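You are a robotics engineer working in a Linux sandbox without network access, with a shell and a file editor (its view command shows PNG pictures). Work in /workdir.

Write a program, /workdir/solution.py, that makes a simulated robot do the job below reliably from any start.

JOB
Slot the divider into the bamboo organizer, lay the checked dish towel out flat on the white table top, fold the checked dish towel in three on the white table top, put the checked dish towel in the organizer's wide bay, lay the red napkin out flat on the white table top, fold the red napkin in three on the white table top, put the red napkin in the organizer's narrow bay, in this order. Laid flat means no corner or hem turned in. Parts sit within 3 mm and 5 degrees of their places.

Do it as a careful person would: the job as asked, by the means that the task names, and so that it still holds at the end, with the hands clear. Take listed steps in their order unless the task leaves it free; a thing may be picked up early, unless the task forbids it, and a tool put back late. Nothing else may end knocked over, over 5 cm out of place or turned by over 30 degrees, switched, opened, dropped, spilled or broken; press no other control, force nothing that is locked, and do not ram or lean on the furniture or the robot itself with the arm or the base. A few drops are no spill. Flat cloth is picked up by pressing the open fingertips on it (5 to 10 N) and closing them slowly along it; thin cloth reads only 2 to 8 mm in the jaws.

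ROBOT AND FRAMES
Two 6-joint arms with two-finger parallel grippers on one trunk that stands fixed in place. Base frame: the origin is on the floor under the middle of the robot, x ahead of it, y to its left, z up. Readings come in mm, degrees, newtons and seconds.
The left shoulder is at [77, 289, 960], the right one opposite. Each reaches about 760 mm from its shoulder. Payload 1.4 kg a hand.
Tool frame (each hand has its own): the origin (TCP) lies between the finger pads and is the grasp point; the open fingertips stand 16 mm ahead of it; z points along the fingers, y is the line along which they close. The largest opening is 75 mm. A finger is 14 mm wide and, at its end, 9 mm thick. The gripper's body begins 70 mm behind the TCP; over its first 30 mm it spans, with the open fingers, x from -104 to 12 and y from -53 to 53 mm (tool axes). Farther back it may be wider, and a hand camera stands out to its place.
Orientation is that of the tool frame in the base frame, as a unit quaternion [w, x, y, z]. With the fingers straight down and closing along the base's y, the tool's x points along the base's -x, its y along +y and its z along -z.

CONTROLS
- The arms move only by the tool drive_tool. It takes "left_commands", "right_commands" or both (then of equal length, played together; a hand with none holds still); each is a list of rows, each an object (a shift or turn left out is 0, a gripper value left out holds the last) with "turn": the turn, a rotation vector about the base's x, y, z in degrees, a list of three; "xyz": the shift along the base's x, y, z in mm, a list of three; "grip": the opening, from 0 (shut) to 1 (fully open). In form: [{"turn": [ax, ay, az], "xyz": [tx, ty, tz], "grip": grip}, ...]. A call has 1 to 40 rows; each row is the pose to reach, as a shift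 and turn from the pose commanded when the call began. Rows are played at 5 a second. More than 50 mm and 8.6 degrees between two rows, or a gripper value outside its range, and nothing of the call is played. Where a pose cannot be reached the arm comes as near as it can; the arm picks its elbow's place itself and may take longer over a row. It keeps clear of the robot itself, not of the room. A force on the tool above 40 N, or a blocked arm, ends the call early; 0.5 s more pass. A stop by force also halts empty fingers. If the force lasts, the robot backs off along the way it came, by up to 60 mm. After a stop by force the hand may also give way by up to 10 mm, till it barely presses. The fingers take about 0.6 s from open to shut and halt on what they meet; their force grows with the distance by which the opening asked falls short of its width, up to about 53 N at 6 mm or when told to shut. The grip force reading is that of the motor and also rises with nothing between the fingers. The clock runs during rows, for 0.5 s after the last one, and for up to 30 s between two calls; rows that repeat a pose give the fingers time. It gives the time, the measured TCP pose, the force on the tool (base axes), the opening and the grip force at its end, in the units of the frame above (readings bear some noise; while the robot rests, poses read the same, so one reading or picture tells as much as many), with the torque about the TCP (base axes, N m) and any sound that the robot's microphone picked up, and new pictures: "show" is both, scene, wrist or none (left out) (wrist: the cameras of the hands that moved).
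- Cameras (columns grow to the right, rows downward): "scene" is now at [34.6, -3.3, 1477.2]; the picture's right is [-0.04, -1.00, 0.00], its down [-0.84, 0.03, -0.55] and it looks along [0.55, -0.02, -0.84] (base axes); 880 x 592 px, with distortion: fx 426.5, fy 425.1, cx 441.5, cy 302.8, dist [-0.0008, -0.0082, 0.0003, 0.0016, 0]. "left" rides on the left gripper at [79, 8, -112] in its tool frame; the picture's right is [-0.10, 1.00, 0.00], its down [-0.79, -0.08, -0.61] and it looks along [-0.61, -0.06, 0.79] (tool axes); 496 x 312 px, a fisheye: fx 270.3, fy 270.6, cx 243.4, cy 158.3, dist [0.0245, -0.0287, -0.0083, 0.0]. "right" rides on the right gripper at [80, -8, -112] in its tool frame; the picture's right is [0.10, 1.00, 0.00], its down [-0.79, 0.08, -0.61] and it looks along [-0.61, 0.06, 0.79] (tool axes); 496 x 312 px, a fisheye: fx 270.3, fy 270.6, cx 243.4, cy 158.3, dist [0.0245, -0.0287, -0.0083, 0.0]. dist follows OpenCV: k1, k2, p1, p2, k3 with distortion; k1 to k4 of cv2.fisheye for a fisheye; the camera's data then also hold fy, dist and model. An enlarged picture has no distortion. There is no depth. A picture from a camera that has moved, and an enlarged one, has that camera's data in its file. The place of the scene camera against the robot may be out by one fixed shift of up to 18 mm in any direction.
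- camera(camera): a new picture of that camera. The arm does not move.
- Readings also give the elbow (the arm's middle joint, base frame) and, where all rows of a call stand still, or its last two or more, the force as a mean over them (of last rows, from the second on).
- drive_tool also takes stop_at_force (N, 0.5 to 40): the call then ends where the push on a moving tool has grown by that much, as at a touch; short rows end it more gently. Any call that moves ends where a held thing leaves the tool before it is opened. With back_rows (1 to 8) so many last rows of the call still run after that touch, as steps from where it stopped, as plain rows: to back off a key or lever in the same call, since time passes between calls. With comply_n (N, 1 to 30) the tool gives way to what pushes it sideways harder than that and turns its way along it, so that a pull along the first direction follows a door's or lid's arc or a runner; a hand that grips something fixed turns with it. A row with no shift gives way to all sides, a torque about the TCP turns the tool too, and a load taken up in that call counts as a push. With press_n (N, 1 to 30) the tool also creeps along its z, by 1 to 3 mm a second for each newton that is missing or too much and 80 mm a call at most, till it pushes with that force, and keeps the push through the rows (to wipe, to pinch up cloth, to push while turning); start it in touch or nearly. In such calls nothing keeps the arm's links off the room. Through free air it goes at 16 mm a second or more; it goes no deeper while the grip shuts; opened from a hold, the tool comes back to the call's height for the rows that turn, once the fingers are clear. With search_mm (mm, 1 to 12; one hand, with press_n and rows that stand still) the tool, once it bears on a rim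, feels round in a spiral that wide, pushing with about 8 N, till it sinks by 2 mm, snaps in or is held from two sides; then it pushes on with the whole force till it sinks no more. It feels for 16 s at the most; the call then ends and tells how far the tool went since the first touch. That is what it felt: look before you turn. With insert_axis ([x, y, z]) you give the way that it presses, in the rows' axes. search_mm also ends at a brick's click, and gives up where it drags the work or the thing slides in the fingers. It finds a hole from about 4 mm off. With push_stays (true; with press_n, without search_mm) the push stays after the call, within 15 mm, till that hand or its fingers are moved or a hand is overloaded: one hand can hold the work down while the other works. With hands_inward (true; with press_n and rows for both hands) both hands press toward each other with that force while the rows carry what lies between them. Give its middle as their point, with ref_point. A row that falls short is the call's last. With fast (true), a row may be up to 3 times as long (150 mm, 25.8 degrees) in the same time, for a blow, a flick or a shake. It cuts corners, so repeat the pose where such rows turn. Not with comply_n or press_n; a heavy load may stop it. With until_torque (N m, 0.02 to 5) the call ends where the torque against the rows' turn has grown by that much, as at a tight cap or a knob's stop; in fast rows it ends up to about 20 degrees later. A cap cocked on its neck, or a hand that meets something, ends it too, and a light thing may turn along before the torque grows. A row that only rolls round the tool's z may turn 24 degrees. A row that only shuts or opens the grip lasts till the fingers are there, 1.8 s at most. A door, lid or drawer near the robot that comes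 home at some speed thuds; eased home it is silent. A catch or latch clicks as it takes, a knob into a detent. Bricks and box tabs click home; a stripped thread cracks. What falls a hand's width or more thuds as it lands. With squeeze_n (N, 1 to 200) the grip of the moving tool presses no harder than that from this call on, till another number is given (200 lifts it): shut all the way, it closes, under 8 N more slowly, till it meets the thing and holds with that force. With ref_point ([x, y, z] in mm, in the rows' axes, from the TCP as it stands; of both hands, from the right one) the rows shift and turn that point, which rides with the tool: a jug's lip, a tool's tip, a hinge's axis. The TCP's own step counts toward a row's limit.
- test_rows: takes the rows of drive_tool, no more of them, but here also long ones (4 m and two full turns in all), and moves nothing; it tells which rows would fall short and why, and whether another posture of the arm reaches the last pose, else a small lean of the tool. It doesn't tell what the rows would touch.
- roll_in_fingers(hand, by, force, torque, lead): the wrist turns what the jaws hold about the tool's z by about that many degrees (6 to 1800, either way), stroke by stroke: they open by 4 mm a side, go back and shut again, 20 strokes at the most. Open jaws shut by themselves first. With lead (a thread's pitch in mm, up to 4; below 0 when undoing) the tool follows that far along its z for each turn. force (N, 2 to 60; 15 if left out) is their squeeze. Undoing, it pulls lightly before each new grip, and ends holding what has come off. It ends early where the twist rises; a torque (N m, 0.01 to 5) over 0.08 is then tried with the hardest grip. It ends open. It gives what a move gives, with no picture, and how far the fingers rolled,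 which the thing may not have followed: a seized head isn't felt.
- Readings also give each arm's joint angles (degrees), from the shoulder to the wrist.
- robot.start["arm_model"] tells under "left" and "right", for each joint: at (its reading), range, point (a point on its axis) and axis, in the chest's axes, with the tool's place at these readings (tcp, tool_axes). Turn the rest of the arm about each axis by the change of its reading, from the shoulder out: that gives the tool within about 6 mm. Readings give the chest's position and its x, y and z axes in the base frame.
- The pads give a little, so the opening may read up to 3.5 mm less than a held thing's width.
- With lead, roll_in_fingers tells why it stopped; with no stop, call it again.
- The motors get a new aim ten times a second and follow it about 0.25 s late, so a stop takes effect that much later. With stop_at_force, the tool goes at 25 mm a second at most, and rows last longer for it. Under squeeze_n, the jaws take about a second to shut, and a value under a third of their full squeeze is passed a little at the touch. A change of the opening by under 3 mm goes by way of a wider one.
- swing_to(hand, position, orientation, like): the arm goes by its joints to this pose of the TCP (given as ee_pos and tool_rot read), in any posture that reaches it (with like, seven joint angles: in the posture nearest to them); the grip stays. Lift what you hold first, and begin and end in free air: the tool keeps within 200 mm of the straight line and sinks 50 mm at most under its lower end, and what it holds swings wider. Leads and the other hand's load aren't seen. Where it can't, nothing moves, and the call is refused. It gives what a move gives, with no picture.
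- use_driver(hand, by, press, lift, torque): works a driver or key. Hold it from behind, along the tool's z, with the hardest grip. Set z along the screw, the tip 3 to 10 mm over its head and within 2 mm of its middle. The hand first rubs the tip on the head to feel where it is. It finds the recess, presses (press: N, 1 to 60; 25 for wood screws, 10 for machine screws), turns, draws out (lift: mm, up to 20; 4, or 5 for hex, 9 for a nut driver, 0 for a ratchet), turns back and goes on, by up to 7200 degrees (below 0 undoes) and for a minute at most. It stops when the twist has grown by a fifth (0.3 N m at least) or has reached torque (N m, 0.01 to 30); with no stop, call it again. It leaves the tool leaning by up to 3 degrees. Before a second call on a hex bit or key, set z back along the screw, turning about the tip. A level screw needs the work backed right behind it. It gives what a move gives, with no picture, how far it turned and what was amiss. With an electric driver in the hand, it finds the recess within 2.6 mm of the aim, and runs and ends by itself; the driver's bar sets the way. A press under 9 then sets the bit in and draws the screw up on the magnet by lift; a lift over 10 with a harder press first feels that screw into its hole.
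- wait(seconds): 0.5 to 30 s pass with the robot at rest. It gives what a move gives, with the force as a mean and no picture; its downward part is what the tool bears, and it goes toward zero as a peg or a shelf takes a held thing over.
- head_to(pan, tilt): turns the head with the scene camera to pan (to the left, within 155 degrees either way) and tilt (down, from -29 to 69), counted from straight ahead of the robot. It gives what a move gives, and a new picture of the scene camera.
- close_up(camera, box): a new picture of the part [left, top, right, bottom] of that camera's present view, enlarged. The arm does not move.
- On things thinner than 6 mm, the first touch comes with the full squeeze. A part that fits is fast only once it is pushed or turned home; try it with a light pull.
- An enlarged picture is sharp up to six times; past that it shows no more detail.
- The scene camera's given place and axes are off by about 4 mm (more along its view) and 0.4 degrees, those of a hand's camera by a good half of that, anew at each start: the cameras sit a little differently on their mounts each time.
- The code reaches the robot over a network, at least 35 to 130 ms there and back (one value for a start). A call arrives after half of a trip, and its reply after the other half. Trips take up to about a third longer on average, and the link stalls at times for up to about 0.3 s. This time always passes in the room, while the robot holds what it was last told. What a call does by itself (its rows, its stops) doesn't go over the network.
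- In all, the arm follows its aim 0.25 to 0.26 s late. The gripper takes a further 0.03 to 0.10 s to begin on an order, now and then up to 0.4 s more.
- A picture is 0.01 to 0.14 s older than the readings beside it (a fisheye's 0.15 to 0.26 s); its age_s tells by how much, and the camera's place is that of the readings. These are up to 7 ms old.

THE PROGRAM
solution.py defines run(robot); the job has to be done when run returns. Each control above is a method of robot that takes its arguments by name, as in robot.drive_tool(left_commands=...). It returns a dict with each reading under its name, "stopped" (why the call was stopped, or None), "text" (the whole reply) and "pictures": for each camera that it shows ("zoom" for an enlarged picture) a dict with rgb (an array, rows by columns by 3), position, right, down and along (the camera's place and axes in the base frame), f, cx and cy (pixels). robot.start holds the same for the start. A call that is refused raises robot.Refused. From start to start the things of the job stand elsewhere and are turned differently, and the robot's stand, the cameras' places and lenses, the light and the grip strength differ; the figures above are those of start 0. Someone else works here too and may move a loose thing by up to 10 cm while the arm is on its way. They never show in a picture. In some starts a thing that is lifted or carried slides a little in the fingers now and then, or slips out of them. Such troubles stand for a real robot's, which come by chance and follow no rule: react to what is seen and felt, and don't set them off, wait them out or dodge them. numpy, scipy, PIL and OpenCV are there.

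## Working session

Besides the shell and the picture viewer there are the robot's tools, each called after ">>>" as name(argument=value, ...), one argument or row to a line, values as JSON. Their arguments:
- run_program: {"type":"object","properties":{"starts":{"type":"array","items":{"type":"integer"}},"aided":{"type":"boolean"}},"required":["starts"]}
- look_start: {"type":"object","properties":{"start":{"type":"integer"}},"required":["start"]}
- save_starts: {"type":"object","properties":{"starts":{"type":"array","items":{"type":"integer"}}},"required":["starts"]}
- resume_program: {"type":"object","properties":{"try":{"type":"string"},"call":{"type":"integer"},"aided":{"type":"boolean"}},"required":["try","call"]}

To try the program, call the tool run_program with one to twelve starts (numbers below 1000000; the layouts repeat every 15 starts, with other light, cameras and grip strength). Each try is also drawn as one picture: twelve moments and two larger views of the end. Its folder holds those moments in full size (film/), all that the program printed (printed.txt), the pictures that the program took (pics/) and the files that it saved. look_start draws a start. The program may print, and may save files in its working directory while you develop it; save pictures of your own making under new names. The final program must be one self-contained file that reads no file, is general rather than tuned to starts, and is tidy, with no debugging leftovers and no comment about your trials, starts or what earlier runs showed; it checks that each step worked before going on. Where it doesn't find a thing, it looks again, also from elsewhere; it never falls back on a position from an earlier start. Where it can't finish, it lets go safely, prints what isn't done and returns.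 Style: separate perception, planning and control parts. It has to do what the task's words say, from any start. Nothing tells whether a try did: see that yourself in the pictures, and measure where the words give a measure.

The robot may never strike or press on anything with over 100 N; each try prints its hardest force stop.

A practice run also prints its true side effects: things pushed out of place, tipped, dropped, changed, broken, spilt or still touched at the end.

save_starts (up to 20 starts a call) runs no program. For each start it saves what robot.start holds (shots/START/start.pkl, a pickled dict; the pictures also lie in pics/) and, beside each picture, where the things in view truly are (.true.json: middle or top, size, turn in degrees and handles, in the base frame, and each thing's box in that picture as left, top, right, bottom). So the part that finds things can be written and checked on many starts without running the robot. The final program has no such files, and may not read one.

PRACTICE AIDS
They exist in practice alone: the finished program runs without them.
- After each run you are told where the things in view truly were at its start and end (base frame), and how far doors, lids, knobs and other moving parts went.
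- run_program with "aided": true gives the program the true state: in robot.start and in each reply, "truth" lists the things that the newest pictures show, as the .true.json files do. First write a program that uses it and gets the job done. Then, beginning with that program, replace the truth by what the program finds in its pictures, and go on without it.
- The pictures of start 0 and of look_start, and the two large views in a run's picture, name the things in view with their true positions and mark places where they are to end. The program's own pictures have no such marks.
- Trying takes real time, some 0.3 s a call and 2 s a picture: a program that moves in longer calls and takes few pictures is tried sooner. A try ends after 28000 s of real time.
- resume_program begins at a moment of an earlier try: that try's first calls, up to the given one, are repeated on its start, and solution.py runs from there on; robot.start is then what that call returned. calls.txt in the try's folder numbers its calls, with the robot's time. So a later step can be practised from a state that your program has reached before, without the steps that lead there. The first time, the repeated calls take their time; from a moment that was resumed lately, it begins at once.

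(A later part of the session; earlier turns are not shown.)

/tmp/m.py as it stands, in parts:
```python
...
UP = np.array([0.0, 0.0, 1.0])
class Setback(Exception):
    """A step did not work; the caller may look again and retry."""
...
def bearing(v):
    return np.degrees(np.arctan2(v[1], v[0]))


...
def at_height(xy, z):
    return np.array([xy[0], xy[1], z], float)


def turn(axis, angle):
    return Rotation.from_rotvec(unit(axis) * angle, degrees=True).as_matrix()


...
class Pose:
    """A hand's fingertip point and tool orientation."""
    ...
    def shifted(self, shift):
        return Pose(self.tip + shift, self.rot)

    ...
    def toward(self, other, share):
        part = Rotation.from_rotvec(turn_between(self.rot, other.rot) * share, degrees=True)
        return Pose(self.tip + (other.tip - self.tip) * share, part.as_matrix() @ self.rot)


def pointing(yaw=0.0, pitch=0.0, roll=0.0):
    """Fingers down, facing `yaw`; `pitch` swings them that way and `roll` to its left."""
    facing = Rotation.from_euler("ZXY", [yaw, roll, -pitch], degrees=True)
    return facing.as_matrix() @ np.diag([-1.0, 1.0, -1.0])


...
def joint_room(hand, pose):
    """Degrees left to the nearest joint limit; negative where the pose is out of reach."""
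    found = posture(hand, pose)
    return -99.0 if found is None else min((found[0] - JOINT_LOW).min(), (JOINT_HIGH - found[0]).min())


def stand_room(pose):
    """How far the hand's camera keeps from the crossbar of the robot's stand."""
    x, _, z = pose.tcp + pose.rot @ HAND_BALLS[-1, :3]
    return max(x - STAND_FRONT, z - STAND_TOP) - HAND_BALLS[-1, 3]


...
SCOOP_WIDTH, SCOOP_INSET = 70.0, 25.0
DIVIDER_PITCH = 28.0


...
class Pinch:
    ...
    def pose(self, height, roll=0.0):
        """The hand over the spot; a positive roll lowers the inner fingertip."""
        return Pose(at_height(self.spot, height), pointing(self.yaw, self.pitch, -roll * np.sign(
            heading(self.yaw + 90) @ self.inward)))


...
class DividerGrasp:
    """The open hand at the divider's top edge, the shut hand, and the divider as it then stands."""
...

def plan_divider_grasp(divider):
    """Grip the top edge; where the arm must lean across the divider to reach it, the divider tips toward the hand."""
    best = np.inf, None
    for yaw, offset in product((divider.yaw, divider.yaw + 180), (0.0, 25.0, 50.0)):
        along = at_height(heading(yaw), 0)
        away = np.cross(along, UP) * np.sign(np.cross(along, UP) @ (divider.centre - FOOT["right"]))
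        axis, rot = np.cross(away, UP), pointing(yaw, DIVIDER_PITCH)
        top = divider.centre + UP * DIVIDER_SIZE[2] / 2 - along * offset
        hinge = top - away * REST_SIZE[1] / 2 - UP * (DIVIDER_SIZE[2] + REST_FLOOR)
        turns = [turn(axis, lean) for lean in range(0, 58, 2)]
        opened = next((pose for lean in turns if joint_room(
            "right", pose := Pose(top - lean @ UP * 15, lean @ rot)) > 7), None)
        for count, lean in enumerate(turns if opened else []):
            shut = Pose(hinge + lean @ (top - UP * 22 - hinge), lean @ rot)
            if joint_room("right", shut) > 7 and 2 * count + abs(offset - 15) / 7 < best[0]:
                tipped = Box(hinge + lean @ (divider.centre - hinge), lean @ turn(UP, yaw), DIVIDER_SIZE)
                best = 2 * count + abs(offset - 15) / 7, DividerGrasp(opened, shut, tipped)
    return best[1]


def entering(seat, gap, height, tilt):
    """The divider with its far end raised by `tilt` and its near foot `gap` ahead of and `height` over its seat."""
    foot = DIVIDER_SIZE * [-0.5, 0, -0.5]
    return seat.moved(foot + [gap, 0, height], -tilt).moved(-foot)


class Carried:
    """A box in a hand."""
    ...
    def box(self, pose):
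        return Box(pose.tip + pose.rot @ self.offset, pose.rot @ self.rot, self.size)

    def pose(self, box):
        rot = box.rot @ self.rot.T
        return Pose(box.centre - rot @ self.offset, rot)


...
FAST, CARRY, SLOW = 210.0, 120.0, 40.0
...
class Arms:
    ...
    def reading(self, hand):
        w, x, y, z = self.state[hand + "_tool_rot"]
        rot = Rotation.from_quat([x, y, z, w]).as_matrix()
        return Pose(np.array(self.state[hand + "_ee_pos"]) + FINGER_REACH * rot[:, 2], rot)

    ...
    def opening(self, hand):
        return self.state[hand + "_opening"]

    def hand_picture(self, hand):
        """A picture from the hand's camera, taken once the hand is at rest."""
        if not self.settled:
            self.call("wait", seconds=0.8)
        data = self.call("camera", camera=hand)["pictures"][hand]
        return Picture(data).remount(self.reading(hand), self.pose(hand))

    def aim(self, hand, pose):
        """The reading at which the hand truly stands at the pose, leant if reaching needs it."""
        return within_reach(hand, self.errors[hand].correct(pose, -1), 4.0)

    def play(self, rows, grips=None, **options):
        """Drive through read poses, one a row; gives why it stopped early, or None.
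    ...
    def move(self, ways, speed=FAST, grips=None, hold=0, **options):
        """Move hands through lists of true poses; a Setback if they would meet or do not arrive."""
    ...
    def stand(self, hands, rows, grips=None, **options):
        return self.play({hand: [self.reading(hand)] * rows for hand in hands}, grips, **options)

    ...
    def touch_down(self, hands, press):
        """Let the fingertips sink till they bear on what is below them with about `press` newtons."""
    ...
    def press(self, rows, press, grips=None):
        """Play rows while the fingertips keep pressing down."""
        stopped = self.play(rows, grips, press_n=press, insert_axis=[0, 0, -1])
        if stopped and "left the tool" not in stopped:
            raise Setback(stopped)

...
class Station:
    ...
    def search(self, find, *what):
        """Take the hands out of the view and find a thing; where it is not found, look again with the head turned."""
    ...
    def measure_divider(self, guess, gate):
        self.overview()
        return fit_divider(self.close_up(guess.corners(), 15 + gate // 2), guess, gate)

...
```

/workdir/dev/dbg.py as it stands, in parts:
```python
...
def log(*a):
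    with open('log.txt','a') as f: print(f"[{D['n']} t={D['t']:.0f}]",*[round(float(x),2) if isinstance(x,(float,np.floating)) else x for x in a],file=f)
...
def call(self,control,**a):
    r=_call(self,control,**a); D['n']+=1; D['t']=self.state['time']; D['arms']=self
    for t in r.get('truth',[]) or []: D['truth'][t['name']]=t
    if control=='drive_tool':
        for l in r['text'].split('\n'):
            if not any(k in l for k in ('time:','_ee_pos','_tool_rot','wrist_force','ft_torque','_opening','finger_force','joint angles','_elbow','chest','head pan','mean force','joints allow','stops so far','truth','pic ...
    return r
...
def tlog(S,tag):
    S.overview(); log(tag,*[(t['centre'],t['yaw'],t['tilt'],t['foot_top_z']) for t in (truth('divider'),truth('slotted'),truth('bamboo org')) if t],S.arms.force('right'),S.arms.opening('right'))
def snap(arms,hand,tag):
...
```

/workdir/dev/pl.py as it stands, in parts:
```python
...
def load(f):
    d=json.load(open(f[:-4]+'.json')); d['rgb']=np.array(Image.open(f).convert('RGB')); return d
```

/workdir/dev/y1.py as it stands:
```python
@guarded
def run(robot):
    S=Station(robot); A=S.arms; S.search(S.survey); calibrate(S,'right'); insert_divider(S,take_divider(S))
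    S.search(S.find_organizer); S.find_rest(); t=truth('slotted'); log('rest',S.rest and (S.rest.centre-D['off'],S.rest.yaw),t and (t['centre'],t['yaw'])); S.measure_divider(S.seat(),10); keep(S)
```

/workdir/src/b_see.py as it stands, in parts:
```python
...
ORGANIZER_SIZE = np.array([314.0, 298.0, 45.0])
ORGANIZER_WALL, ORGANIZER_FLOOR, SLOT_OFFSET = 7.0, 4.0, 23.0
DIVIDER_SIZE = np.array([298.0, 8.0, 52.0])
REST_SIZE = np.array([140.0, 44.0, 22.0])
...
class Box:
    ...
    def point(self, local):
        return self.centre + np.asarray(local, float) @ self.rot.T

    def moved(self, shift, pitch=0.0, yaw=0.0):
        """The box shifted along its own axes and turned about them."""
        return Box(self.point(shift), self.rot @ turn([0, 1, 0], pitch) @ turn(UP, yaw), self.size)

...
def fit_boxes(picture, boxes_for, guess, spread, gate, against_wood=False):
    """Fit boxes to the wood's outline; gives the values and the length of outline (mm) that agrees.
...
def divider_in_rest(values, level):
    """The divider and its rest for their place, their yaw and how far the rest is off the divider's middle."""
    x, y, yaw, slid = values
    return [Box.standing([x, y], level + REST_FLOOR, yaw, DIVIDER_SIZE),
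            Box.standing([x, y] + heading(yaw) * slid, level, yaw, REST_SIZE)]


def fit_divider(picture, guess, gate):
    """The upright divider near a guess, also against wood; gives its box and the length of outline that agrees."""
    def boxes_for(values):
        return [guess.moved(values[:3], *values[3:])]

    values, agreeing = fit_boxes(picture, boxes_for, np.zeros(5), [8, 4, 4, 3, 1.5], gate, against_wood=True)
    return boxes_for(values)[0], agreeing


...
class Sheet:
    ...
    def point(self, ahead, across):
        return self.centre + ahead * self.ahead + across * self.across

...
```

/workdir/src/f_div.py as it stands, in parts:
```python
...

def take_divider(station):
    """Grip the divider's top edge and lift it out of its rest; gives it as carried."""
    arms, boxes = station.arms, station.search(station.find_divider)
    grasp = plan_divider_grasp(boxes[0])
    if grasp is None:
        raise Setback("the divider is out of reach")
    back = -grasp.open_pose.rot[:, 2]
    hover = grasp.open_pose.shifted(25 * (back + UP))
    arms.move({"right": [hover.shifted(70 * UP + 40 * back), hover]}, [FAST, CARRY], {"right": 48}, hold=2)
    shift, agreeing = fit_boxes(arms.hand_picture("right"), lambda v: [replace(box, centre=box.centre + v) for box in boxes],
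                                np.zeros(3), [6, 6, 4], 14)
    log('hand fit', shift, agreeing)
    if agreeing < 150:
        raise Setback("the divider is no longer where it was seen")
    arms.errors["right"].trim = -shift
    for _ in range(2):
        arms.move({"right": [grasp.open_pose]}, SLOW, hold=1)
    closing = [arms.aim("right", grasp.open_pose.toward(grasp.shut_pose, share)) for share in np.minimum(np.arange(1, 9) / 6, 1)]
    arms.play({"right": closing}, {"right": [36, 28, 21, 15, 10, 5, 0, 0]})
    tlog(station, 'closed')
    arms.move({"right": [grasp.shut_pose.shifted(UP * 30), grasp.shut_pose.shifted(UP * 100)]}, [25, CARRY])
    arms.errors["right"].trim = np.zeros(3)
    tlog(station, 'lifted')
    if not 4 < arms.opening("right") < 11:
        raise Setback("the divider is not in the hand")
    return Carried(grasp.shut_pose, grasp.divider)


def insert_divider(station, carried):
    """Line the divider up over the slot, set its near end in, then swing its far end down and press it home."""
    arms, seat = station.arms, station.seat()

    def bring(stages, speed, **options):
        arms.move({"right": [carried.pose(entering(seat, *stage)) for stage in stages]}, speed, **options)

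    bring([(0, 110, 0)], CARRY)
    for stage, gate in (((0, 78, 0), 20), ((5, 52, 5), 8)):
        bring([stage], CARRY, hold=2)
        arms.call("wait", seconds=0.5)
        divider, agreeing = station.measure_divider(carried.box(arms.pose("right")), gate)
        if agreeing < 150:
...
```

View /workdir/runs/029_start808/film.png

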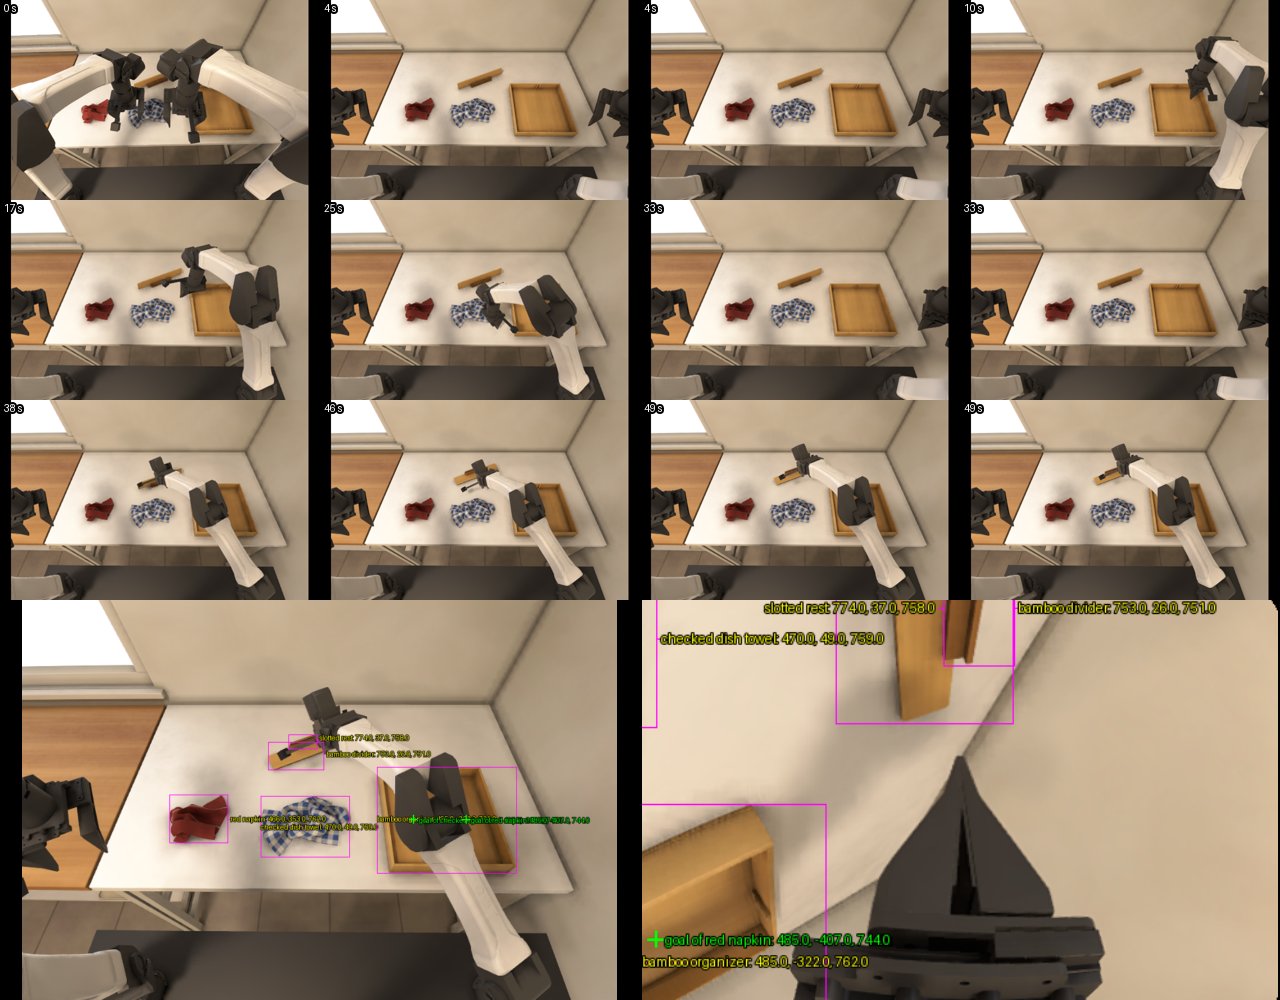

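```bash
cd /workdir && python3 - <<'E'
p='/workdir/src/c_plan.py'; s=open(p).read()
a=s.index('def plan_divider_grasp'); b=s.index('def entering')
s=s[:a]+'''def plan_divider_grasp(divider, rest):
    """Grip the top edge beside the rest; where the arm must lean across the divider, the divider tips toward the hand."""
    along = divider.rot[:, 0] * np.sign(divider.rot[1, 0])
    away, yaw = np.cross(along, UP), bearing(along)
    top = at_height(rest.centre - along * (REST_SIZE[0] / 2 + 18), divider.foot + DIVIDER_SIZE[2])
    hinge = at_height(top - away * REST_SIZE[1] / 2, rest.foot)
    best = np.inf, None
    for pitch in (28.0, 20.0, 10.0):
        rot, leans = pointing(yaw, pitch), [turn(-along, lean) for lean in range(0, 58, 2)]
        opened = [Pose(top - lean @ (14 * UP + 16 * (lean @ away)[2] * away), lean @ rot) for lean in leans]
        shut = [Pose(hinge + lean @ (top - 24 * UP - hinge), lean @ rot) for lean in leans]
        first, second = (next((i for i, pose in enumerate(poses) if joint_room("right", pose) > 6), np.inf)
                         for poses in (opened, shut))
        if first + second < best[0]:
            tipped = Box(hinge + leans[second] @ (divider.centre - hinge), leans[second] @ turn(UP, yaw), DIVIDER_SIZE)
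            best = first + second, DividerGrasp(opened[first], shut[second], tipped)
    return best[1]


'''+s[b:]
s=s.replace("DIVIDER_PITCH = 28.0\n","")
open(p,'w').write(s)
p='/workdir/src/b_see.py'; s=open(p).read()
s=s.replace("np.zeros(5), [8, 4, 4, 3, 1.5], gate","np.zeros(5), [8, 0.3, 4, 3, 0.15], gate")
open(p,'w').write(s)
p='/workdir/src/f_div.py'; s=open(p).read()
s=s[:s.index('def take_divider')]+'''def take_divider(station):
    """Grip the divider's top edge and lift it out of its rest; gives it as carried."""
    arms, boxes = station.arms, station.search(station.find_divider)
    grasp = plan_divider_grasp(*boxes)
    if grasp is None:
        raise Setback("the divider is out of reach")
    back = -grasp.open_pose.rot[:, 2]
    hover = grasp.open_pose.shifted(25 * (back + UP))
    arms.move({"right": [hover.shifted(70 * UP + 40 * back), hover]}, [FAST, CARRY], {"right": 60}, hold=2)
    shift, agreeing = fit_boxes(arms.hand_picture("right"), lambda v: [replace(box, centre=box.centre + v) for box in boxes],
                                np.zeros(3), [6, 6, 4], 14)
    log('hand fit', shift, agreeing, 'lean', np.degrees(np.arccos(grasp.divider.rot[2, 2])))
    for _ in range(2):
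        arms.move({"right": [grasp.open_pose]}, SLOW, hold=1)
    tlog(station, 'open')
    closing = [arms.aim("right", grasp.open_pose.toward(grasp.shut_pose, share)) for share in np.minimum(np.arange(1, 11) / 8, 1)]
    arms.play({"right": closing}, {"right": [50, 41, 33, 26, 20, 14, 9, 4, 0, 0]})
    tlog(station, 'closed')
    arms.move({"right": [grasp.shut_pose.shifted(UP * 30), grasp.shut_pose.shifted(UP * 100)]}, [25, CARRY])
    tlog(station, 'lifted')
    if not 4 < arms.opening("right") < 11:
        raise Setback("the divider is not in the hand")
    return Carried(grasp.shut_pose, grasp.divider)


def insert_divider(station, carried):
    """Set the divider's near end on the rim, ease it forward till it drops into its slot, then lower the far end."""
    arms, seat, tilt = station.arms, station.seat(), 6.0
    rim = ORGANIZER_SIZE[2] - ORGANIZER_FLOOR

    def bring(stages, speed, **options):
        arms.move({"right": [carried.pose(entering(seat, *stage)) for stage in stages]}, speed, **options)

    def foot():
        return (carried.box(arms.pose("right")).point(DIVIDER_SIZE * [-0.5, 0, -0.5]) - seat.point(DIVIDER_SIZE * [-0.5, 0, -0.5])) @ seat.rot

    bring([(0, 110, 0), (-10, rim + 25, tilt)], CARRY, hold=2)
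    arms.call("wait", seconds=0.5)
    divider, agreeing = station.measure_divider(carried.box(arms.pose("right")), 20)
    if agreeing < 100:
        raise Setback("the divider is not seen in the hand")
    carried = Carried(arms.pose("right"), divider)
    bring([(-10, rim + 12, tilt)], SLOW, hold=1)
    bring([(-10, rim + 6, tilt)], SLOW, hold=1)
    tlog(station, 'over')
    arms.touch_down(["right"], 3)
    tlog(station, 'rim')
    level = foot()[2]
    for _ in range(11):
        arms.press({"right": [arms.reading("right").shifted(2.5 * seat.rot[:, 0])] * 4}, 3)
        tlog(station, f'creep {foot()}')
        if level - foot()[2] > 3:
            break
    carried = Carried(arms.pose("right"), carried.box(arms.pose("right")).moved([2 - foot()[0], 0, rim - level]))
    bring([(-1, rim - 8, tilt), (-3, rim - 16, tilt)], 15, hold=1)
    tlog(station, f'near in {foot()}')
    bring([(-3, rim - 18, 0), (0, 6, -1)], 20, hold=1)
    tlog(station, f'far in {foot()}')
    arms.touch_down(["right"], 6)
    tlog(station, f'pressed {foot()}')
    arms.stand(["right"], 2, {"right": 30})
    arms.shift({"right": UP * 50}, 80)
    tlog(station, 'released')
'''
open(p,'w').write(s)
E
cat src/a_base.py src/b_see.py src/c_plan.py > /tmp/m.py
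cat > dev/t20.py <<'E'
exec(open('/workdir/dev/pl.py').read())
seat=Box(np.array([485,-345,770.]),np.eye(3),DIVIDER_SIZE)
for s in range(15):
    T={t['name']:t for t in json.load(open(f'/workdir/shots/{s}/pics/000_scene.true.json'))['things']}
    d=T.get('bamboo divider'); g=plan_divider_grasp(*divider_in_rest([*d['centre'][:2],d['yaw'],0],740)); c=Carried(g.shut_pose,g.divider)
    ps=[c.pose(entering(seat,*st)) for st in ((0,110,0),(-10,50,6),(0,0,0))]
    print(s,'tip',np.degrees(np.arccos(g.divider.rot[2,2])).round(),g.divider.rot[:,2],g.open_pose.tip,g.open_pose.rot[:,2],c.offset,[(round(joint_room('right',p)),round(stand_room(p))) for p in ps],ps[2].tip)
E
python3 dev/t20.py; sed -i "s/log(tag,\*\[(t\['centre'\],t\['yaw'\],t\['tilt'\],t\['foot_top_z'\]) for t in (truth('divider'),truth('slotted'),truth('bamboo org')) if t\]/log(tag,*[(np.array(t['centre'],int),int(t['yaw']),t['tilt'],np.array(t['foot_top_z'],int)) for t in (truth('divider'),truth('slotted') if tag[:4] in 'open clos lift' else truth('bamboo org')) if t]/" dev/dbg.py; sed -i 's/print(f"\[{D\[.n.\]} t={D\[.t.\]:.0f}\]",\*\[round(float(x),2) if isinstance(x,(float,np.floating)) else x for x in a\],file=f)/print(f"[{D['"'"'n'"'"']} t={D['"'"'t'"'"']:.0f}]",*[round(float(x),2) if isinstance(x,(float,np.floating)) else str(x).replace("array","").replace("np.float64","") for x in a],file=f)/' dev/dbg.py; dev/mk.sh dbg.py y1.py
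```

```text
0 tip 26.0 [-0.4 -0.2  0.9] [664.6 -57.1 781.9] [ 0.3  0.5 -0.8] [-82.   0.  32.] [(47, 104), (42, 69), (47, 91)] [ 397. -345.  772.]
1 tip 24.0 [-0.4  0.   0.9] [673.9 -46.9 782.1] [ 0.4  0.5 -0.8] [-76.8  -0.   43.1] [(50, 86), (33, 59), (38, 80)] [ 397. -345.  772.]
2 tip 14.0 [-0.2  0.1  1. ] [647.9 -77.  783.3] [ 0.4  0.4 -0.8] [-76.8   0.   43.1] [(50, 86), (33, 59), (38, 80)] [ 397. -345.  772.]
3 tip 20.0 [-0.3 -0.   0.9] [658.8 -86.8 782.8] [ 0.3  0.5 -0.8] [-76.8  -0.   43.1] [(50, 86), (33, 59), (38, 80)] [ 397. -345.  772.]
4 tip 14.0 [-0.2 -0.   1. ] [629.2 -82.9 783.3] [ 0.2  0.5 -0.8] [-76.8  -0.   43.1] [(50, 86), (33, 59), (38, 80)] [ 397. -345.  772.]
5 tip 30.0 [-0.5 -0.2  0.9] [680.5 -48.6 781.4] [ 0.4  0.5 -0.8] [-82.   0.  32.] [(47, 104), (42, 69), (47, 91)] [ 397. -345.  772.]
6 tip 10.0 [-0.2  0.   1. ] [608.2 -69.  783.7] [ 0.2  0.5 -0.9] [-76.8   0.   43.1] [(50, 86), (33, 59), (38, 80)] [ 397. -345.  772.]
7 tip 18.0 [-0.3  0.1  1. ] [663.7 -90.2 783. ] [ 0.5  0.3 -0.8] [-76.8   0.   43.1] [(50, 86), (33, 59), (38, 80)] [ 397. -345.  772.]
8 tip 12.0 [-0.2 -0.   1. ] [617.7 -70.  783.5] [ 0.2  0.5 -0.9] [-76.8   0.   43.1] [(50, 86), (33, 59), (38, 80)] [ 397. -345.  772.]
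9 tip 12.0 [-0.2  0.   1. ] [609.3 -17.  783.5] [ 0.3  0.4 -0.9] [-76.8   0.   43.1] [(50, 86), (33, 59), (38, 80)] [ 397. -345.  772.]
10 tip 10.0 [-0.2  0.   1. ] [613.5 -74.8 783.6] [ 0.2  0.5 -0.9] [-76.8  -0.   43.1] [(50, 86), (33, 59), (38, 80)] [ 397. -345.  772.]
11 tip 30.0 [-0.5 -0.   0.9] [ 725.7 -151.9  781.1] [ 0.5  0.5 -0.7] [-76.8  -0.   43.1] [(50, 86), (33, 59), (38, 80)] [ 397. -345.  772.]
12 tip 16.0 [-0.3  0.   1. ] [652.  -95.9 783.2] [ 0.3  0.5 -0.8] [-76.8   0.   43.1] [(50, 86), (33, 59), (38, 80)] [ 397. -345.  772.]
13 tip 38.0 [-0.6 -0.3  0.8] [733.4 -77.2 780. ] [ 0.6  0.5 -0.7] [-86.3   0.   17.3] [(34, 124), (54, 85), (57, 110)] [ 397. -345.  772.]
14 tip 20.0 [-0.3 -0.   0.9] [ 672.7 -133.   782.8] [ 0.3  0.5 -0.8] [-76.8  -0.   43.1] [(50, 86), (33, 59), (38, 80)] [ 397. -345.  772.]
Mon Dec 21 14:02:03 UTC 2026
```

>>> run_program(
  starts=[101,202,303,404,808,606,1010,1111],
  aided=true,
)

```text
start 101: the program ran to its end; ended at 61 s after 41 calls; force stops 0; side effects: none; picture: runs/030_start101/film.png
truly, at the start (base frame, mm): bamboo divider middle [722.0, -64.0, 772.0], turned -88.0 degrees; checked dish towel middle [470.0, 50.0, 759.0]; white table top top [635.0, -22.0, 740.0], turned 90.0 degrees; organizer's wide bay top [485.0, -260.0, 744.0], turned 0.0 degrees; red napkin middle [466.0, 354.0, 762.0]; organizer's narrow bay top [485.0, -406.0, 744.0], turned 0.0 degrees; bamboo organizer middle [485.0, -322.0, 762.0], turned 0.0 degrees
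truly, at the end (base frame, mm): bamboo divider middle [473.0, -348.0, 792.0], turned 179.0 degrees; checked dish towel middle [470.0, 50.0, 759.0]; white table top top [635.0, -22.0, 740.0], turned 90.0 degrees; organizer's wide bay top [485.0, -260.0, 744.0], turned 0.0 degrees; red napkin middle [466.0, 354.0, 762.0]; organizer's narrow bay top [485.0, -406.0, 744.0], turned 0.0 degrees; bamboo organizer middle [485.0, -322.0, 762.0], turned 0.0 degrees; slotted rest middle [710.0, -65.0, 751.0], turned -89.0 degrees
EXC

start 202: the program ran to its end; ended at 84 s after 74 calls; force stops 0; side effects: none; picture: runs/030_start202/film.png
truly, at the start (base frame, mm): bamboo divider middle [704.0, -12.0, 772.0], turned -117.0 degrees; checked dish towel middle [470.0, 50.0, 759.0]; white table top top [635.0, -22.0, 740.0], turned 90.0 degrees; organizer's wide bay top [485.0, -260.0, 744.0], turned 0.0 degrees; red napkin middle [466.0, 354.0, 762.0]; organizer's narrow bay top [485.0, -406.0, 744.0], turned 0.0 degrees; bamboo organizer middle [485.0, -322.0, 762.0], turned 0.0 degrees
truly, at the end (base frame, mm): bamboo divider middle [490.0, -345.0, 771.0], turned -180.0 degrees; checked dish towel middle [470.0, 50.0, 759.0]; white table top top [635.0, -22.0, 740.0], turned 90.0 degrees; organizer's wide bay top [489.0, -260.0, 744.0], turned 0.0 degrees; red napkin middle [466.0, 354.0, 762.0]; organizer's narrow bay top [489.0, -406.0, 744.0], turned 0.0 degrees; bamboo organizer middle [489.0, -322.0, 762.0], turned 0.0 degrees

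start 303: the program ran to its end; ended at 66 s after 48 calls; force stops 0; side effects: linen divider is still touched; picture: runs/030_start303/film.png
truly, at the start (base frame, mm): bamboo divider middle [653.0, 1.0, 772.0], turned -86.0 degrees; checked dish towel middle [470.0, 49.0, 759.0]; white table top top [635.0, -22.0, 740.0], turned 90.0 degrees; organizer's wide bay top [485.0, -261.0, 744.0], turned 0.0 degrees; red napkin middle [466.0, 353.0, 762.0]; organizer's narrow bay top [485.0, -407.0, 744.0], turned 0.0 degrees; bamboo organizer middle [485.0, -322.0, 762.0], turned 0.0 degrees; slotted rest middle [653.0, 1.0, 751.0], turned -86.0 degrees
truly, at the end (base frame, mm): bamboo divider middle [482.0, -344.0, 813.0], turned -180.0 degrees; checked dish towel middle [470.0, 49.0, 759.0]; white table top top [635.0, -22.0, 740.0], turned 90.0 degrees; organizer's wide bay top [485.0, -260.0, 744.0], turned 0.0 degrees; red napkin middle [466.0, 353.0, 762.0]; organizer's narrow bay top [485.0, -406.0, 744.0], turned 0.0 degrees; bamboo organizer middle [485.0, -322.0, 762.0], turned 0.0 degrees; slotted rest middle [644.0, 1.0, 751.0], turned -85.0 degrees
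EXC

start 404: the program ran to its end; ended at 49 s after 35 calls; force stops 0; side effects: none; picture: runs/030_start404/film.png
truly, at the start (base frame, mm): bamboo divider middle [673.0, -45.0, 772.0], turned -90.0 degrees; checked dish towel middle [470.0, 49.0, 759.0]; white table top top [635.0, -22.0, 740.0], turned 90.0 degrees; organizer's wide bay top [485.0, -261.0, 744.0], turned 0.0 degrees; red napkin middle [466.0, 353.0, 762.0]; organizer's narrow bay top [485.0, -407.0, 744.0], turned 0.0 degrees; bamboo organizer middle [485.0, -322.0, 762.0], turned 0.0 degrees
truly, at the end (base frame, mm): bamboo divider middle [727.0, -73.0, 744.0], turned -96.0 degrees; checked dish towel middle [470.0, 49.0, 759.0]; white table top top [635.0, -22.0, 740.0], turned 90.0 degrees; organizer's wide bay top [485.0, -261.0, 744.0], turned 0.0 degrees; red napkin middle [466.0, 353.0, 762.0]; organizer's narrow bay top [485.0, -407.0, 744.0], turned 0.0 degrees; slotted rest middle [659.0, -47.0, 751.0], turned -102.0 degrees; bamboo organizer middle [485.0, -322.0, 762.0], turned 0.0 degrees
EXC

start 808: the program ran to its end; ended at 65 s after 47 calls; force stops 0; side effects: linen divider is still touched; picture: runs/030_start808/film.png
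truly, at the start (base frame, mm): bamboo divider middle [693.0, 1.0, 772.0], turned -64.0 degrees; checked dish towel middle [470.0, 49.0, 759.0]; white table top top [635.0, -22.0, 740.0], turned 90.0 degrees; organizer's wide bay top [485.0, -261.0, 744.0], turned 0.0 degrees; red napkin middle [466.0, 353.0, 762.0]; organizer's narrow bay top [485.0, -407.0, 744.0], turned 0.0 degrees; bamboo organizer middle [485.0, -322.0, 762.0], turned 0.0 degrees; slotted rest middle [693.0, 1.0, 751.0], turned -64.0 degrees
truly, at the end (base frame, mm): bamboo divider middle [481.0, -343.0, 823.0], turned -180.0 degrees; checked dish towel middle [470.0, 49.0, 759.0]; white table top top [635.0, -22.0, 740.0], turned 90.0 degrees; organizer's wide bay top [485.0, -260.0, 744.0], turned 0.0 degrees; red napkin middle [466.0, 353.0, 762.0]; organizer's narrow bay top [485.0, -406.0, 744.0], turned 0.0 degrees; bamboo organizer middle [485.0, -322.0, 762.0], turned 0.0 degrees
EXC

start 606: the program ran to its end; ended at 85 s after 68 calls; force stops 1, the hardest at 44 N; side effects: linen divider is still touched; picture: runs/030_start606/film.png
truly, at the start (base frame, mm): bamboo divider middle [610.0, 18.0, 772.0], turned -91.0 degrees; checked dish towel middle [470.0, 49.0, 759.0]; white table top top [635.0, -22.0, 740.0], turned 90.0 degrees; organizer's wide bay top [485.0, -261.0, 744.0], turned 0.0 degrees; red napkin middle [466.0, 353.0, 762.0]; organizer's narrow bay top [485.0, -407.0, 744.0], turned 0.0 degrees; bamboo organizer middle [485.0, -322.0, 762.0], turned 0.0 degrees; slotted rest middle [610.0, 18.0, 751.0], turned -91.0 degrees
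truly, at the end (base frame, mm): bamboo divider middle [506.0, -345.0, 791.0], turned 180.0 degrees; checked dish towel middle [470.0, 49.0, 759.0]; white table top top [635.0, -22.0, 740.0], turned 90.0 degrees; organizer's wide bay top [508.0, -262.0, 744.0], turned 0.0 degrees; red napkin middle [466.0, 353.0, 762.0]; organizer's narrow bay top [508.0, -408.0, 744.0], turned 0.0 degrees; bamboo organizer middle [508.0, -324.0, 762.0], turned 0.0 degrees; slotted rest middle [610.0, 19.0, 751.0], turned -91.0 degrees
EXC

start 1010: the program ran to its end; ended at 88 s after 67 calls; force stops 0; side effects: none; picture: runs/030_start1010/film.png
truly, at the start (base frame, mm): bamboo divider middle [650.0, 34.0, 772.0], turned -70.0 degrees; checked dish towel middle [470.0, 49.0, 759.0]; white table top top [635.0, -22.0, 740.0], turned 90.0 degrees; organizer's wide bay top [485.0, -261.0, 744.0], turned 0.0 degrees; red napkin middle [466.0, 353.0, 762.0]; organizer's narrow bay top [485.0, -407.0, 744.0], turned 0.0 degrees; bamboo organizer middle [485.0, -322.0, 762.0], turned 0.0 degrees; slotted rest middle [650.0, 34.0, 751.0], turned -70.0 degrees
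truly, at the end (base frame, mm): bamboo divider middle [485.0, -346.0, 790.0], turned -180.0 degrees; checked dish towel middle [470.0, 49.0, 759.0]; white table top top [635.0, -22.0, 740.0], turned 90.0 degrees; organizer's wide bay top [485.0, -261.0, 744.0], turned 0.0 degrees; red napkin middle [466.0, 353.0, 762.0]; organizer's narrow bay top [485.0, -407.0, 744.0], turned 0.0 degrees; bamboo organizer middle [485.0, -322.0, 762.0], turned 0.0 degrees

start 1111: the program ran to its end; ended at 70 s after 54 calls; force stops 1, the hardest at 43 N; side effects: linen divider is still touched; picture: runs/030_start1111/film.png
truly, at the start (base frame, mm): bamboo divider middle [677.0, 41.0, 772.0], turned -92.0 degrees; checked dish towel middle [470.0, 49.0, 759.0]; white table top top [635.0, -22.0, 740.0], turned 90.0 degrees; organizer's wide bay top [485.0, -261.0, 744.0], turned 0.0 degrees; red napkin middle [466.0, 353.0, 762.0]; organizer's narrow bay top [485.0, -407.0, 744.0], turned 0.0 degrees; bamboo organizer middle [485.0, -322.0, 762.0], turned 0.0 degrees
truly, at the end (base frame, mm): bamboo divider middle [485.0, -346.0, 790.0], turned -180.0 degrees; checked dish towel middle [470.0, 49.0, 759.0]; white table top top [635.0, -22.0, 740.0], turned 90.0 degrees; organizer's wide bay top [485.0, -261.0, 744.0], turned 0.0 degrees; red napkin middle [466.0, 353.0, 762.0]; organizer's narrow bay top [485.0, -407.0, 744.0], turned 0.0 degrees; bamboo organizer middle [485.0, -322.0, 762.0], turned 0.0 degrees
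EXC
```

```bash
cd /workdir && for s in 101 202 303 404 808 606 1010 1111; do echo == $s; grep -v '^\s' runs/030_start$s/log.txt | grep -v -e Traceback -e run_path -e 'end real' -e '^$' | sed 's/(\[ 485 -322  762\], 0, 0, \[740 785\])/O/; s/  */ /g' | cut -c1-170| sed -n 3,26p; done
```

```text
== 101
[29 t=42] hand fit [2.6 4.2 1.2] 344.79 lean 28.0
[32 t=46] open (([722, -64, 772]), -88, 0, ([746, 798])) (([722, -64, 751]), -88, 0, ([740, 762])) [-3.1 -0.6 -0.6] 60.5
[34 t=49] closed (([706, -64, 777]), -89, 28, ([752, 802])) (([716, -64, 758]), -89, 20, ([740, 776])) [-5.5 -1.2 0.2] 7.2
[36 t=52] lifted (([695, -64, 863]), -88, 28, ([838, 889])) (([710, -65, 751]), -89, 0, ([740, 762])) [ 6.2 0.5 -1.6] 7.2
[40 t=58] divider fit [-2.7 -0. -9.9] 246.44 meas [ 468. -343.8 840.6] 0.17 6.27 true [476.0, -347.0, 841.0] 180.0 [808.0, 873.0]
[41 t=61] ! stopped in row 3 (right hand): the held thing left the tool; the commanded pose is now the measured one
[41 t=61] SETBACK the held thing slipped out
== 202
[28 t=38] hand fit [-0.5 12.2 1.8] 101.71 lean 18.0
[31 t=42] open (([704, -12, 772]), -117, 0, ([746, 798])) (([704, -12, 751]), -117, 0, ([740, 762])) [ 0.9 1.5 -0.4] 59.8
[33 t=44] closed (([699, -10, 777]), -116, 19, ([749, 804])) (([706, -13, 755]), -117, 11, ([740, 770])) [-2.7 -1.2 0.5] 7.6
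[35 t=47] lifted (([699, -7, 874]), -116, 20, ([840, 908])) (([704, -13, 751]), -116, 0, ([740, 762])) [ 6.8 2.3 -0.8] 7.6
[39 t=53] divider fit [ 0.5 0.1 -4.6] 267.33 meas [ 469.8 -345. 848.7] -0.53 9.49 true [469.0, -343.0, 856.0] 180.0 [813.0, 900.0]
[42 t=56] over (([ 470, -344, 841]), -180, 3, ([807, 875])) (([ 485, -322, 762]), 0, 0, ([740, 785])) [-0.3 -0.4 -0.3] 7.6
[47 t=61] rim (([ 470, -345, 818]), -180, 3, ([785, 851])) (([ 485, -322, 762]), 0, 0, ([740, 785])) [-2.2 -0.8 6.9] 7.6
[49 t=63] creep [-9.3 0.1 24. ] (([ 471, -345, 816]), 180, 2, ([785, 848])) (([ 485, -322, 762]), 0, 0, ([740, 785])) [-0.9 0.3 4. ] 7.6
[51 t=64] creep [-8.6 0. 24.3] (([ 472, -345, 815]), 180, 2, ([785, 845])) (([ 485, -322, 762]), 0, 0, ([740, 785])) [-2.2 -0.3 2. ] 7.6
[53 t=66] creep [-5.8 -0.1 24.1] (([ 475, -345, 814]), -180, 1, ([785, 844])) (([ 485, -322, 762]), 0, 0, ([740, 785])) [-1.6 0.3 -0.5] 7.6
[55 t=67] creep [-3.3 -0.6 23.5] (([ 477, -345, 813]), -180, 1, ([785, 840])) (([ 485, -322, 762]), 0, 0, ([740, 785])) [-0.6 0. 0.3] 7.6
[57 t=69] creep [-0.7 -0.7 23.2] (([ 479, -345, 811]), -180, 0, ([785, 838])) (([ 485, -322, 762]), 0, 0, ([740, 785])) [-2. 1.4 -0.3] 7.6
[59 t=70] creep [ 4.5 -0.8 19. ] (([ 484, -346, 809]), -180, 1, ([781, 836])) (([ 485, -322, 762]), 0, 0, ([740, 785])) [-0.5 -0.2 0.6] 7.6
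[61 t=72] near in [ 0.7 -1.2 26. ] (([ 484, -345, 803]), -180, 2, ([772, 833])) (([ 485, -322, 762]), 0, 0, ([740, 785])) [ 0.2 -0.5 0.2] 7.6
[63 t=75] far in [ 1.2 -0.6 6.1] (([ 489, -345, 773]), -180, 1, ([745, 800])) (([ 489, -322, 762]), 0, 0, ([740, 785])) [-3.5 1.3 1.7] 7.6
[65 t=76] pressed [ 0.9 -0. 2.5] (([ 490, -345, 771]), -180, 1, ([745, 797])) (([ 489, -322, 762]), 0, 0, ([740, 785])) [-3.8 0.9 11.5] 7.6
[68 t=80] released (([ 490, -345, 771]), -180, 0, ([745, 797])) (([ 489, -322, 762]), 0, 0, ([740, 785])) [ 0.5 -0.5 -1.5] 30.5
[72 t=83] rest None ([704.0, -13.0, 751.0], -116.0)
[74 t=83] divider fit [-8.2 -0.2 5.2] 356.51 meas [ 480.4 -345.4 775.2] -0.02 2.05 true [490.0, -345.0, 771.0] -180.0 [745.0, 797.0]
[74 t=83] keep state
== 303
[29 t=40] hand fit [-5.2 7.6 1. ] 283.89 lean 24.0
[32 t=44] open (([653, 1, 772]), -86, 0, ([746, 798])) (([653, 1, 751]), -86, 0, ([740, 762])) [-3.1 -2.1 0.4] 59.7
[34 t=47] closed (([642, 1, 779]), -85, 24, ([748, 810])) (([652, 3, 757]), -86, 17, ([740, 774])) [3.8 0.6 0.2] 7.3
[36 t=50] lifted (([632, -1, 873]), -85, 23, ([844, 903])) (([644, 1, 751]), -85, 0, ([740, 762])) [-1.6 0.4 -2.2] 7.3
[40 t=56] divider fit [ -3.6 0.2 -13.5] 242.2 meas [ 467.4 -343.9 837.4] -0.89 8.97 true [476.0, -343.0, 855.0] 180.0 [809.0, 902.0]
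[43 t=59] over (([ 481, -343, 848]), -180, 5, ([810, 887])) (([ 485, -322, 762]), 0, 0, ([740, 785])) [-1.8 -0.6 -0.2] 7.3
[48 t=66] SETBACK the fingers meet nothing below them
== 404
[28 t=40] hand fit [ 6.5 14.2 2.2] 265.97 lean 22.0
[31 t=43] open (([673, -45, 772]), -90, 0, ([746, 798])) (([673, -45, 751]), -90, 0, ([740, 762])) [-0.5 -0.4 1. ] 60.1
[33 t=46] closed (([655, -44, 780]), -89, 25, ([749, 810])) (([665, -43, 757]), -90, 17, ([740, 774])) [-7.2 -0.7 -0.3] 7.5
[35 t=49] lifted (([724, -73, 746]), -97, 89, ([740, 751])) (([659, -47, 751]), -102, 0, ([740, 762])) [-3.3 -1.6 -1.7] 0.0
[35 t=49] SETBACK the divider is not in the hand
== 808
[28 t=40] hand fit [-3.7 8.2 -1.5] 400.59 lean 38.0
[31 t=43] open (([693, 1, 772]), -64, 0, ([746, 798])) (([693, 1, 751]), -64, 0, ([740, 762])) [ 3.9 0.9 -1.7] 59.5
[33 t=46] closed (([678, -4, 788]), -60, 43, ([758, 819])) (([704, 14, 765]), -67, 65, ([740, 789])) [3.6 0.5 2. ] 7.2
[35 t=49] lifted (([663, -11, 860]), -60, 40, ([829, 892])) (([682, 4, 751]), -70, 0, ([740, 762])) [ 0. 0.5 -2.1] 7.2
[39 t=55] divider fit [-5.8 0. -5.6] 243.67 meas [ 463.6 -343.9 848. ] -0.49 10.74 true [473.0, -341.0, 856.0] -180.0 [802.0, 911.0]
[42 t=58] over (([ 482, -342, 841]), -180, 6, ([799, 883])) (([ 485, -322, 762]), 0, 0, ([740, 785])) [-0.5 -0.1 0. ] 7.2
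[47 t=65] SETBACK the fingers meet nothing below them
== 606
[28 t=39] hand fit [-3.2 10.3 -0.3] 213.56 lean 12.0
[31 t=43] open (([610, 18, 772]), -91, 0, ([746, 798])) (([610, 18, 751]), -91, 0, ([740, 762])) [ 4.3 1.7 -0.3] 59.5
[33 t=50] closed (([608, 19, 774]), -91, 12, ([746, 802])) (([612, 19, 753]), -91, 4, ([740, 765])) [-1.7 -1.5 1.1] 7.5
[35 t=53] lifted (([604, 19, 864]), -91, 12, ([836, 891])) (([610, 19, 751]), -91, 0, ([740, 762])) [6.2 1. 0.1] 7.5
[39 t=59] divider fit [ 0.3 0.1 -3.4] 380.32 meas [ 469.8 -342.2 846.4] 0.18 6.61 true [468.0, -340.0, 850.0] 180.0 [807.0, 893.0]
[42 t=62] over (([ 470, -343, 837]), 180, 6, ([795, 878])) (([ 485, -322, 762]), 0, 0, ([740, 785])) [0.8 0.2 0.4] 7.5
[45 t=65] rim (([ 471, -343, 822]), 180, 4, ([785, 859])) (([ 485, -322, 762]), 0, 0, ([740, 785])) [-1.3 0.1 6.6] 7.5
[47 t=67] creep [-6.8 0. 34.4] (([ 471, -343, 821]), 180, 4, ([785, 857])) (([ 485, -322, 762]), 0, 0, ([740, 785])) [-1.9 -0.5 2.8] 7.5
[49 t=68] creep [-5.4 0.6 32.9] (([ 472, -343, 817]), 180, 2, ([785, 848])) (([ 485, -322, 762]), 0, 0, ([740, 785])) [-3.5 0.2 4.1] 7.5
[51 t=70] creep [-3.4 0.1 32.2] (([ 474, -342, 814]), -180, 1, ([785, 843])) (([ 485, -322, 762]), 0, 0, ([740, 785])) [-2.9 -0.2 4. ] 7.5
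[53 t=71] creep [-1.7 0.7 31.9] (([ 476, -342, 812]), -180, 1, ([785, 839])) (([ 485, -322, 762]), 0, 0, ([740, 785])) [-3.2 -0.5 3.7] 7.5
[55 t=73] creep [ 0.7 0.7 31.5] (([ 478, -342, 811]), -180, 0, ([784, 837])) (([ 485, -322, 762]), 0, 0, ([740, 785])) [-2.7 -0.1 2.7] 7.5
[57 t=74] creep [ 3.2 0.6 31. ] (([ 480, -342, 809]), -180, 1, ([781, 837])) (([ 485, -322, 762]), 0, 0, ([740, 785])) [-3.6 -0.8 4.2] 7.5
[59 t=76] creep [ 4.7 0.6 31.3] (([ 482, -342, 808]), -180, 1, ([779, 837])) (([ 486, -322, 762]), 0, 0, ([740, 785])) [-2.2 -0.6 -0.4] 7.5
[61 t=77] creep [ 6.9 0.3 31.2] (([ 484, -342, 807]), -180, 2, ([777, 837])) (([ 488, -322, 762]), 0, 0, ([740, 785])) [-1.7 -0.1 -0.5] 7.5
[63 t=79] creep [ 9.7 0.3 31. ] (([ 486, -342, 806]), -180, 2, ([775, 837])) (([ 491, -322, 762]), 0, 0, ([740, 785])) [-3.3 -0.2 -0.4] 7.5
[65 t=80] creep [12.2 0.3 30.7] (([ 489, -342, 805]), -180, 2, ([773, 837])) (([ 493, -322, 762]), 0, 0, ([740, 785])) [-1.7 -1.4 -1. ] 7.5
[67 t=83] near in [10.7 -1. 30.1] (([ 495, -342, 803]), -180, 3, ([769, 837])) (([ 499, -323, 762]), 0, 0, ([740, 785])) [-4.7 0.2 15.4] 7.5
[68 t=85] ! stopped in row 10 (right hand): the force on the tool passed its limit at 44 N (the readings are from after the stop); the commanded pose is now the measured 
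[68 t=85] SETBACK stopped in row 10 (right hand): the force on the tool passed its limit at 44 N (the readings are from after the stop); the commanded pose is now the mea
[68 t=85] n.py", line 1436, in run
== 1010
[29 t=42] hand fit [0. 7.6 0.4] 423.28 lean 30.0
[32 t=45] open (([650, 34, 772]), -70, 0, ([746, 798])) (([650, 34, 751]), -70, 0, ([740, 762])) [-4.5 -0.8 0. ] 60.5
[34 t=53] closed (([627, 26, 778]), -70, 29, ([752, 805])) (([636, 30, 758]), -70, 21, ([740, 777])) [5.1 1.2 0.6] 7.5
[36 t=56] lifted (([622, 23, 868]), -72, 28, ([837, 899])) (([634, 28, 751]), -70, 0, ([740, 762])) [-2.8 -1.1 -1.7] 7.5
[40 t=62] divider fit [ 0.9 -0. -2.1] 255.63 meas [ 469.5 -341.8 848.4] -0.77 6.54 true [472.0, -342.0, 853.0] 180.0 [818.0, 888.0]
[43 t=65] over (([ 474, -344, 836]), 180, 3, ([802, 870])) (([ 485, -322, 762]), 0, 0, ([740, 785])) [-0.1 1.1 0. ] 7.5
[48 t=71] rim (([ 475, -345, 817]), 180, 2, ([785, 849])) (([ 485, -322, 762]), 0, 0, ([740, 785])) [-0.2 0.3 4. ] 7.5
[50 t=73] creep [-6.6 1.3 25.2] (([ 476, -345, 811]), 180, 0, ([785, 838])) (([ 485, -322, 762]), 0, 0, ([740, 785])) [-1.6 1.1 2.9] 7.5
[52 t=74] creep [-4.3 1.7 23.1] (([ 478, -345, 804]), 180, 3, ([772, 837])) (([ 485, -322, 762]), 0, 0, ([740, 785])) [-1.7 0.7 2. ] 7.5
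[54 t=77] near in [ 6.2 0.6 27.8] (([ 480, -345, 791]), 180, 8, ([745, 837])) (([ 485, -322, 762]), 0, 0, ([740, 785])) [-3.7 0.5 17.5] 7.5
[56 t=80] far in [ 8.2 -0.9 4.4] (([ 485, -346, 789]), -180, 7, ([745, 834])) (([ 485, -322, 762]), 0, 0, ([740, 785])) [-2.8 -0.4 18.9] 7.8
[58 t=81] pressed [ 8.6 -0.8 5.9] (([ 485, -346, 789]), -180, 7, ([745, 834])) (([ 485, -322, 762]), 0, 0, ([740, 785])) [ 2.1 -1.3 5.8] 7.8
[61 t=84] released (([ 485, -346, 790]), -180, 7, ([745, 835])) (([ 485, -322, 762]), 0, 0, ([740, 785])) [-0.8 0.5 -2. ] 29.6
[65 t=87] rest (([638.2, 27.3, 751. ]), (-70.2572806745537)) ([634.0, 28.0, 751.0], -70.0)
[67 t=87] divider fit [-8.7 -0. 6.3] 206.63 meas [ 476.2 -345.1 776.3] -0.47 1.94 true [485.0, -346.0, 790.0] -180.0 [745.0, 835.0]
[67 t=87] keep state
== 1111
[28 t=39] hand fit [ 1.6 7.2 -0.1] 188.25 lean 24.0
[31 t=43] open (([677, 41, 772]), -92, 0, ([746, 798])) (([677, 41, 751]), -92, 0, ([740, 762])) [2.6 1.2 0.2] 59.8
[33 t=46] closed (([667, 42, 776]), -93, 24, ([751, 802])) (([675, 42, 757]), -93, 17, ([740, 774])) [ 5.4 1. -0.6] 7.3
[35 t=49] lifted (([661, 41, 873]), -92, 25, ([847, 899])) (([672, 41, 751]), -92, 0, ([740, 762])) [-4.8 -1.7 -1.2] 7.3
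[39 t=55] divider fit [ 3.2 -0.1 -2.4] 541.55 meas [ 473.8 -344.6 850.9] -0.28 5.51 true [473.0, -344.0, 852.0] 179.0 [812.0, 892.0]
[42 t=58] over (([ 471, -344, 834]), -180, 6, ([792, 875])) (([ 485, -322, 762]), 0, 0, ([740, 785])) [ 0.6 0.4 -0.2] 7.3
[45 t=60] rim (([ 471, -344, 826]), -180, 6, ([785, 868])) (([ 485, -322, 762]), 0, 0, ([740, 785])) [-1.7 -0.2 2.8] 7.3
[47 t=62] creep [-8.5 0.2 38.5] (([ 472, -345, 823]), -180, 5, ([785, 862])) (([ 485, -322, 762]), 0, 0, ([740, 785])) [-2.4 1.1 3.6] 7.3
[49 t=64] creep [-6.5 0.7 37.2] (([ 473, -345, 819]), -180, 3, ([785, 853])) (([ 485, -322, 762]), 0, 0, ([740, 785])) [-2.1 0.5 2.4] 7.3
[51 t=65] creep [-4.1 0.8 35.9] (([ 475, -345, 816]), -180, 2, ([785, 847])) (([ 485, -322, 762]), 0, 0, ([740, 785])) [-1.9 0.3 2.5] 7.3
[53 t=67] near in [10.4 -0.6 29.5] (([ 478, -345, 795]), 180, 6, ([753, 837])) (([ 485, -322, 762]), 0, 0, ([740, 785])) [-0.7 -0.4 6.6] 7.3
[54 t=70] ! stopped in row 11 (right hand): the force on the tool passed its limit at 43 N (the readings are from after the stop); the commanded pose is now the measured 
[54 t=70] SETBACK stopped in row 11 (right hand): the force on the tool passed its limit at 43 N (the readings are from after the stop); the commanded pose is now the mea
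[54 t=70] n.py", line 1436, in run
```

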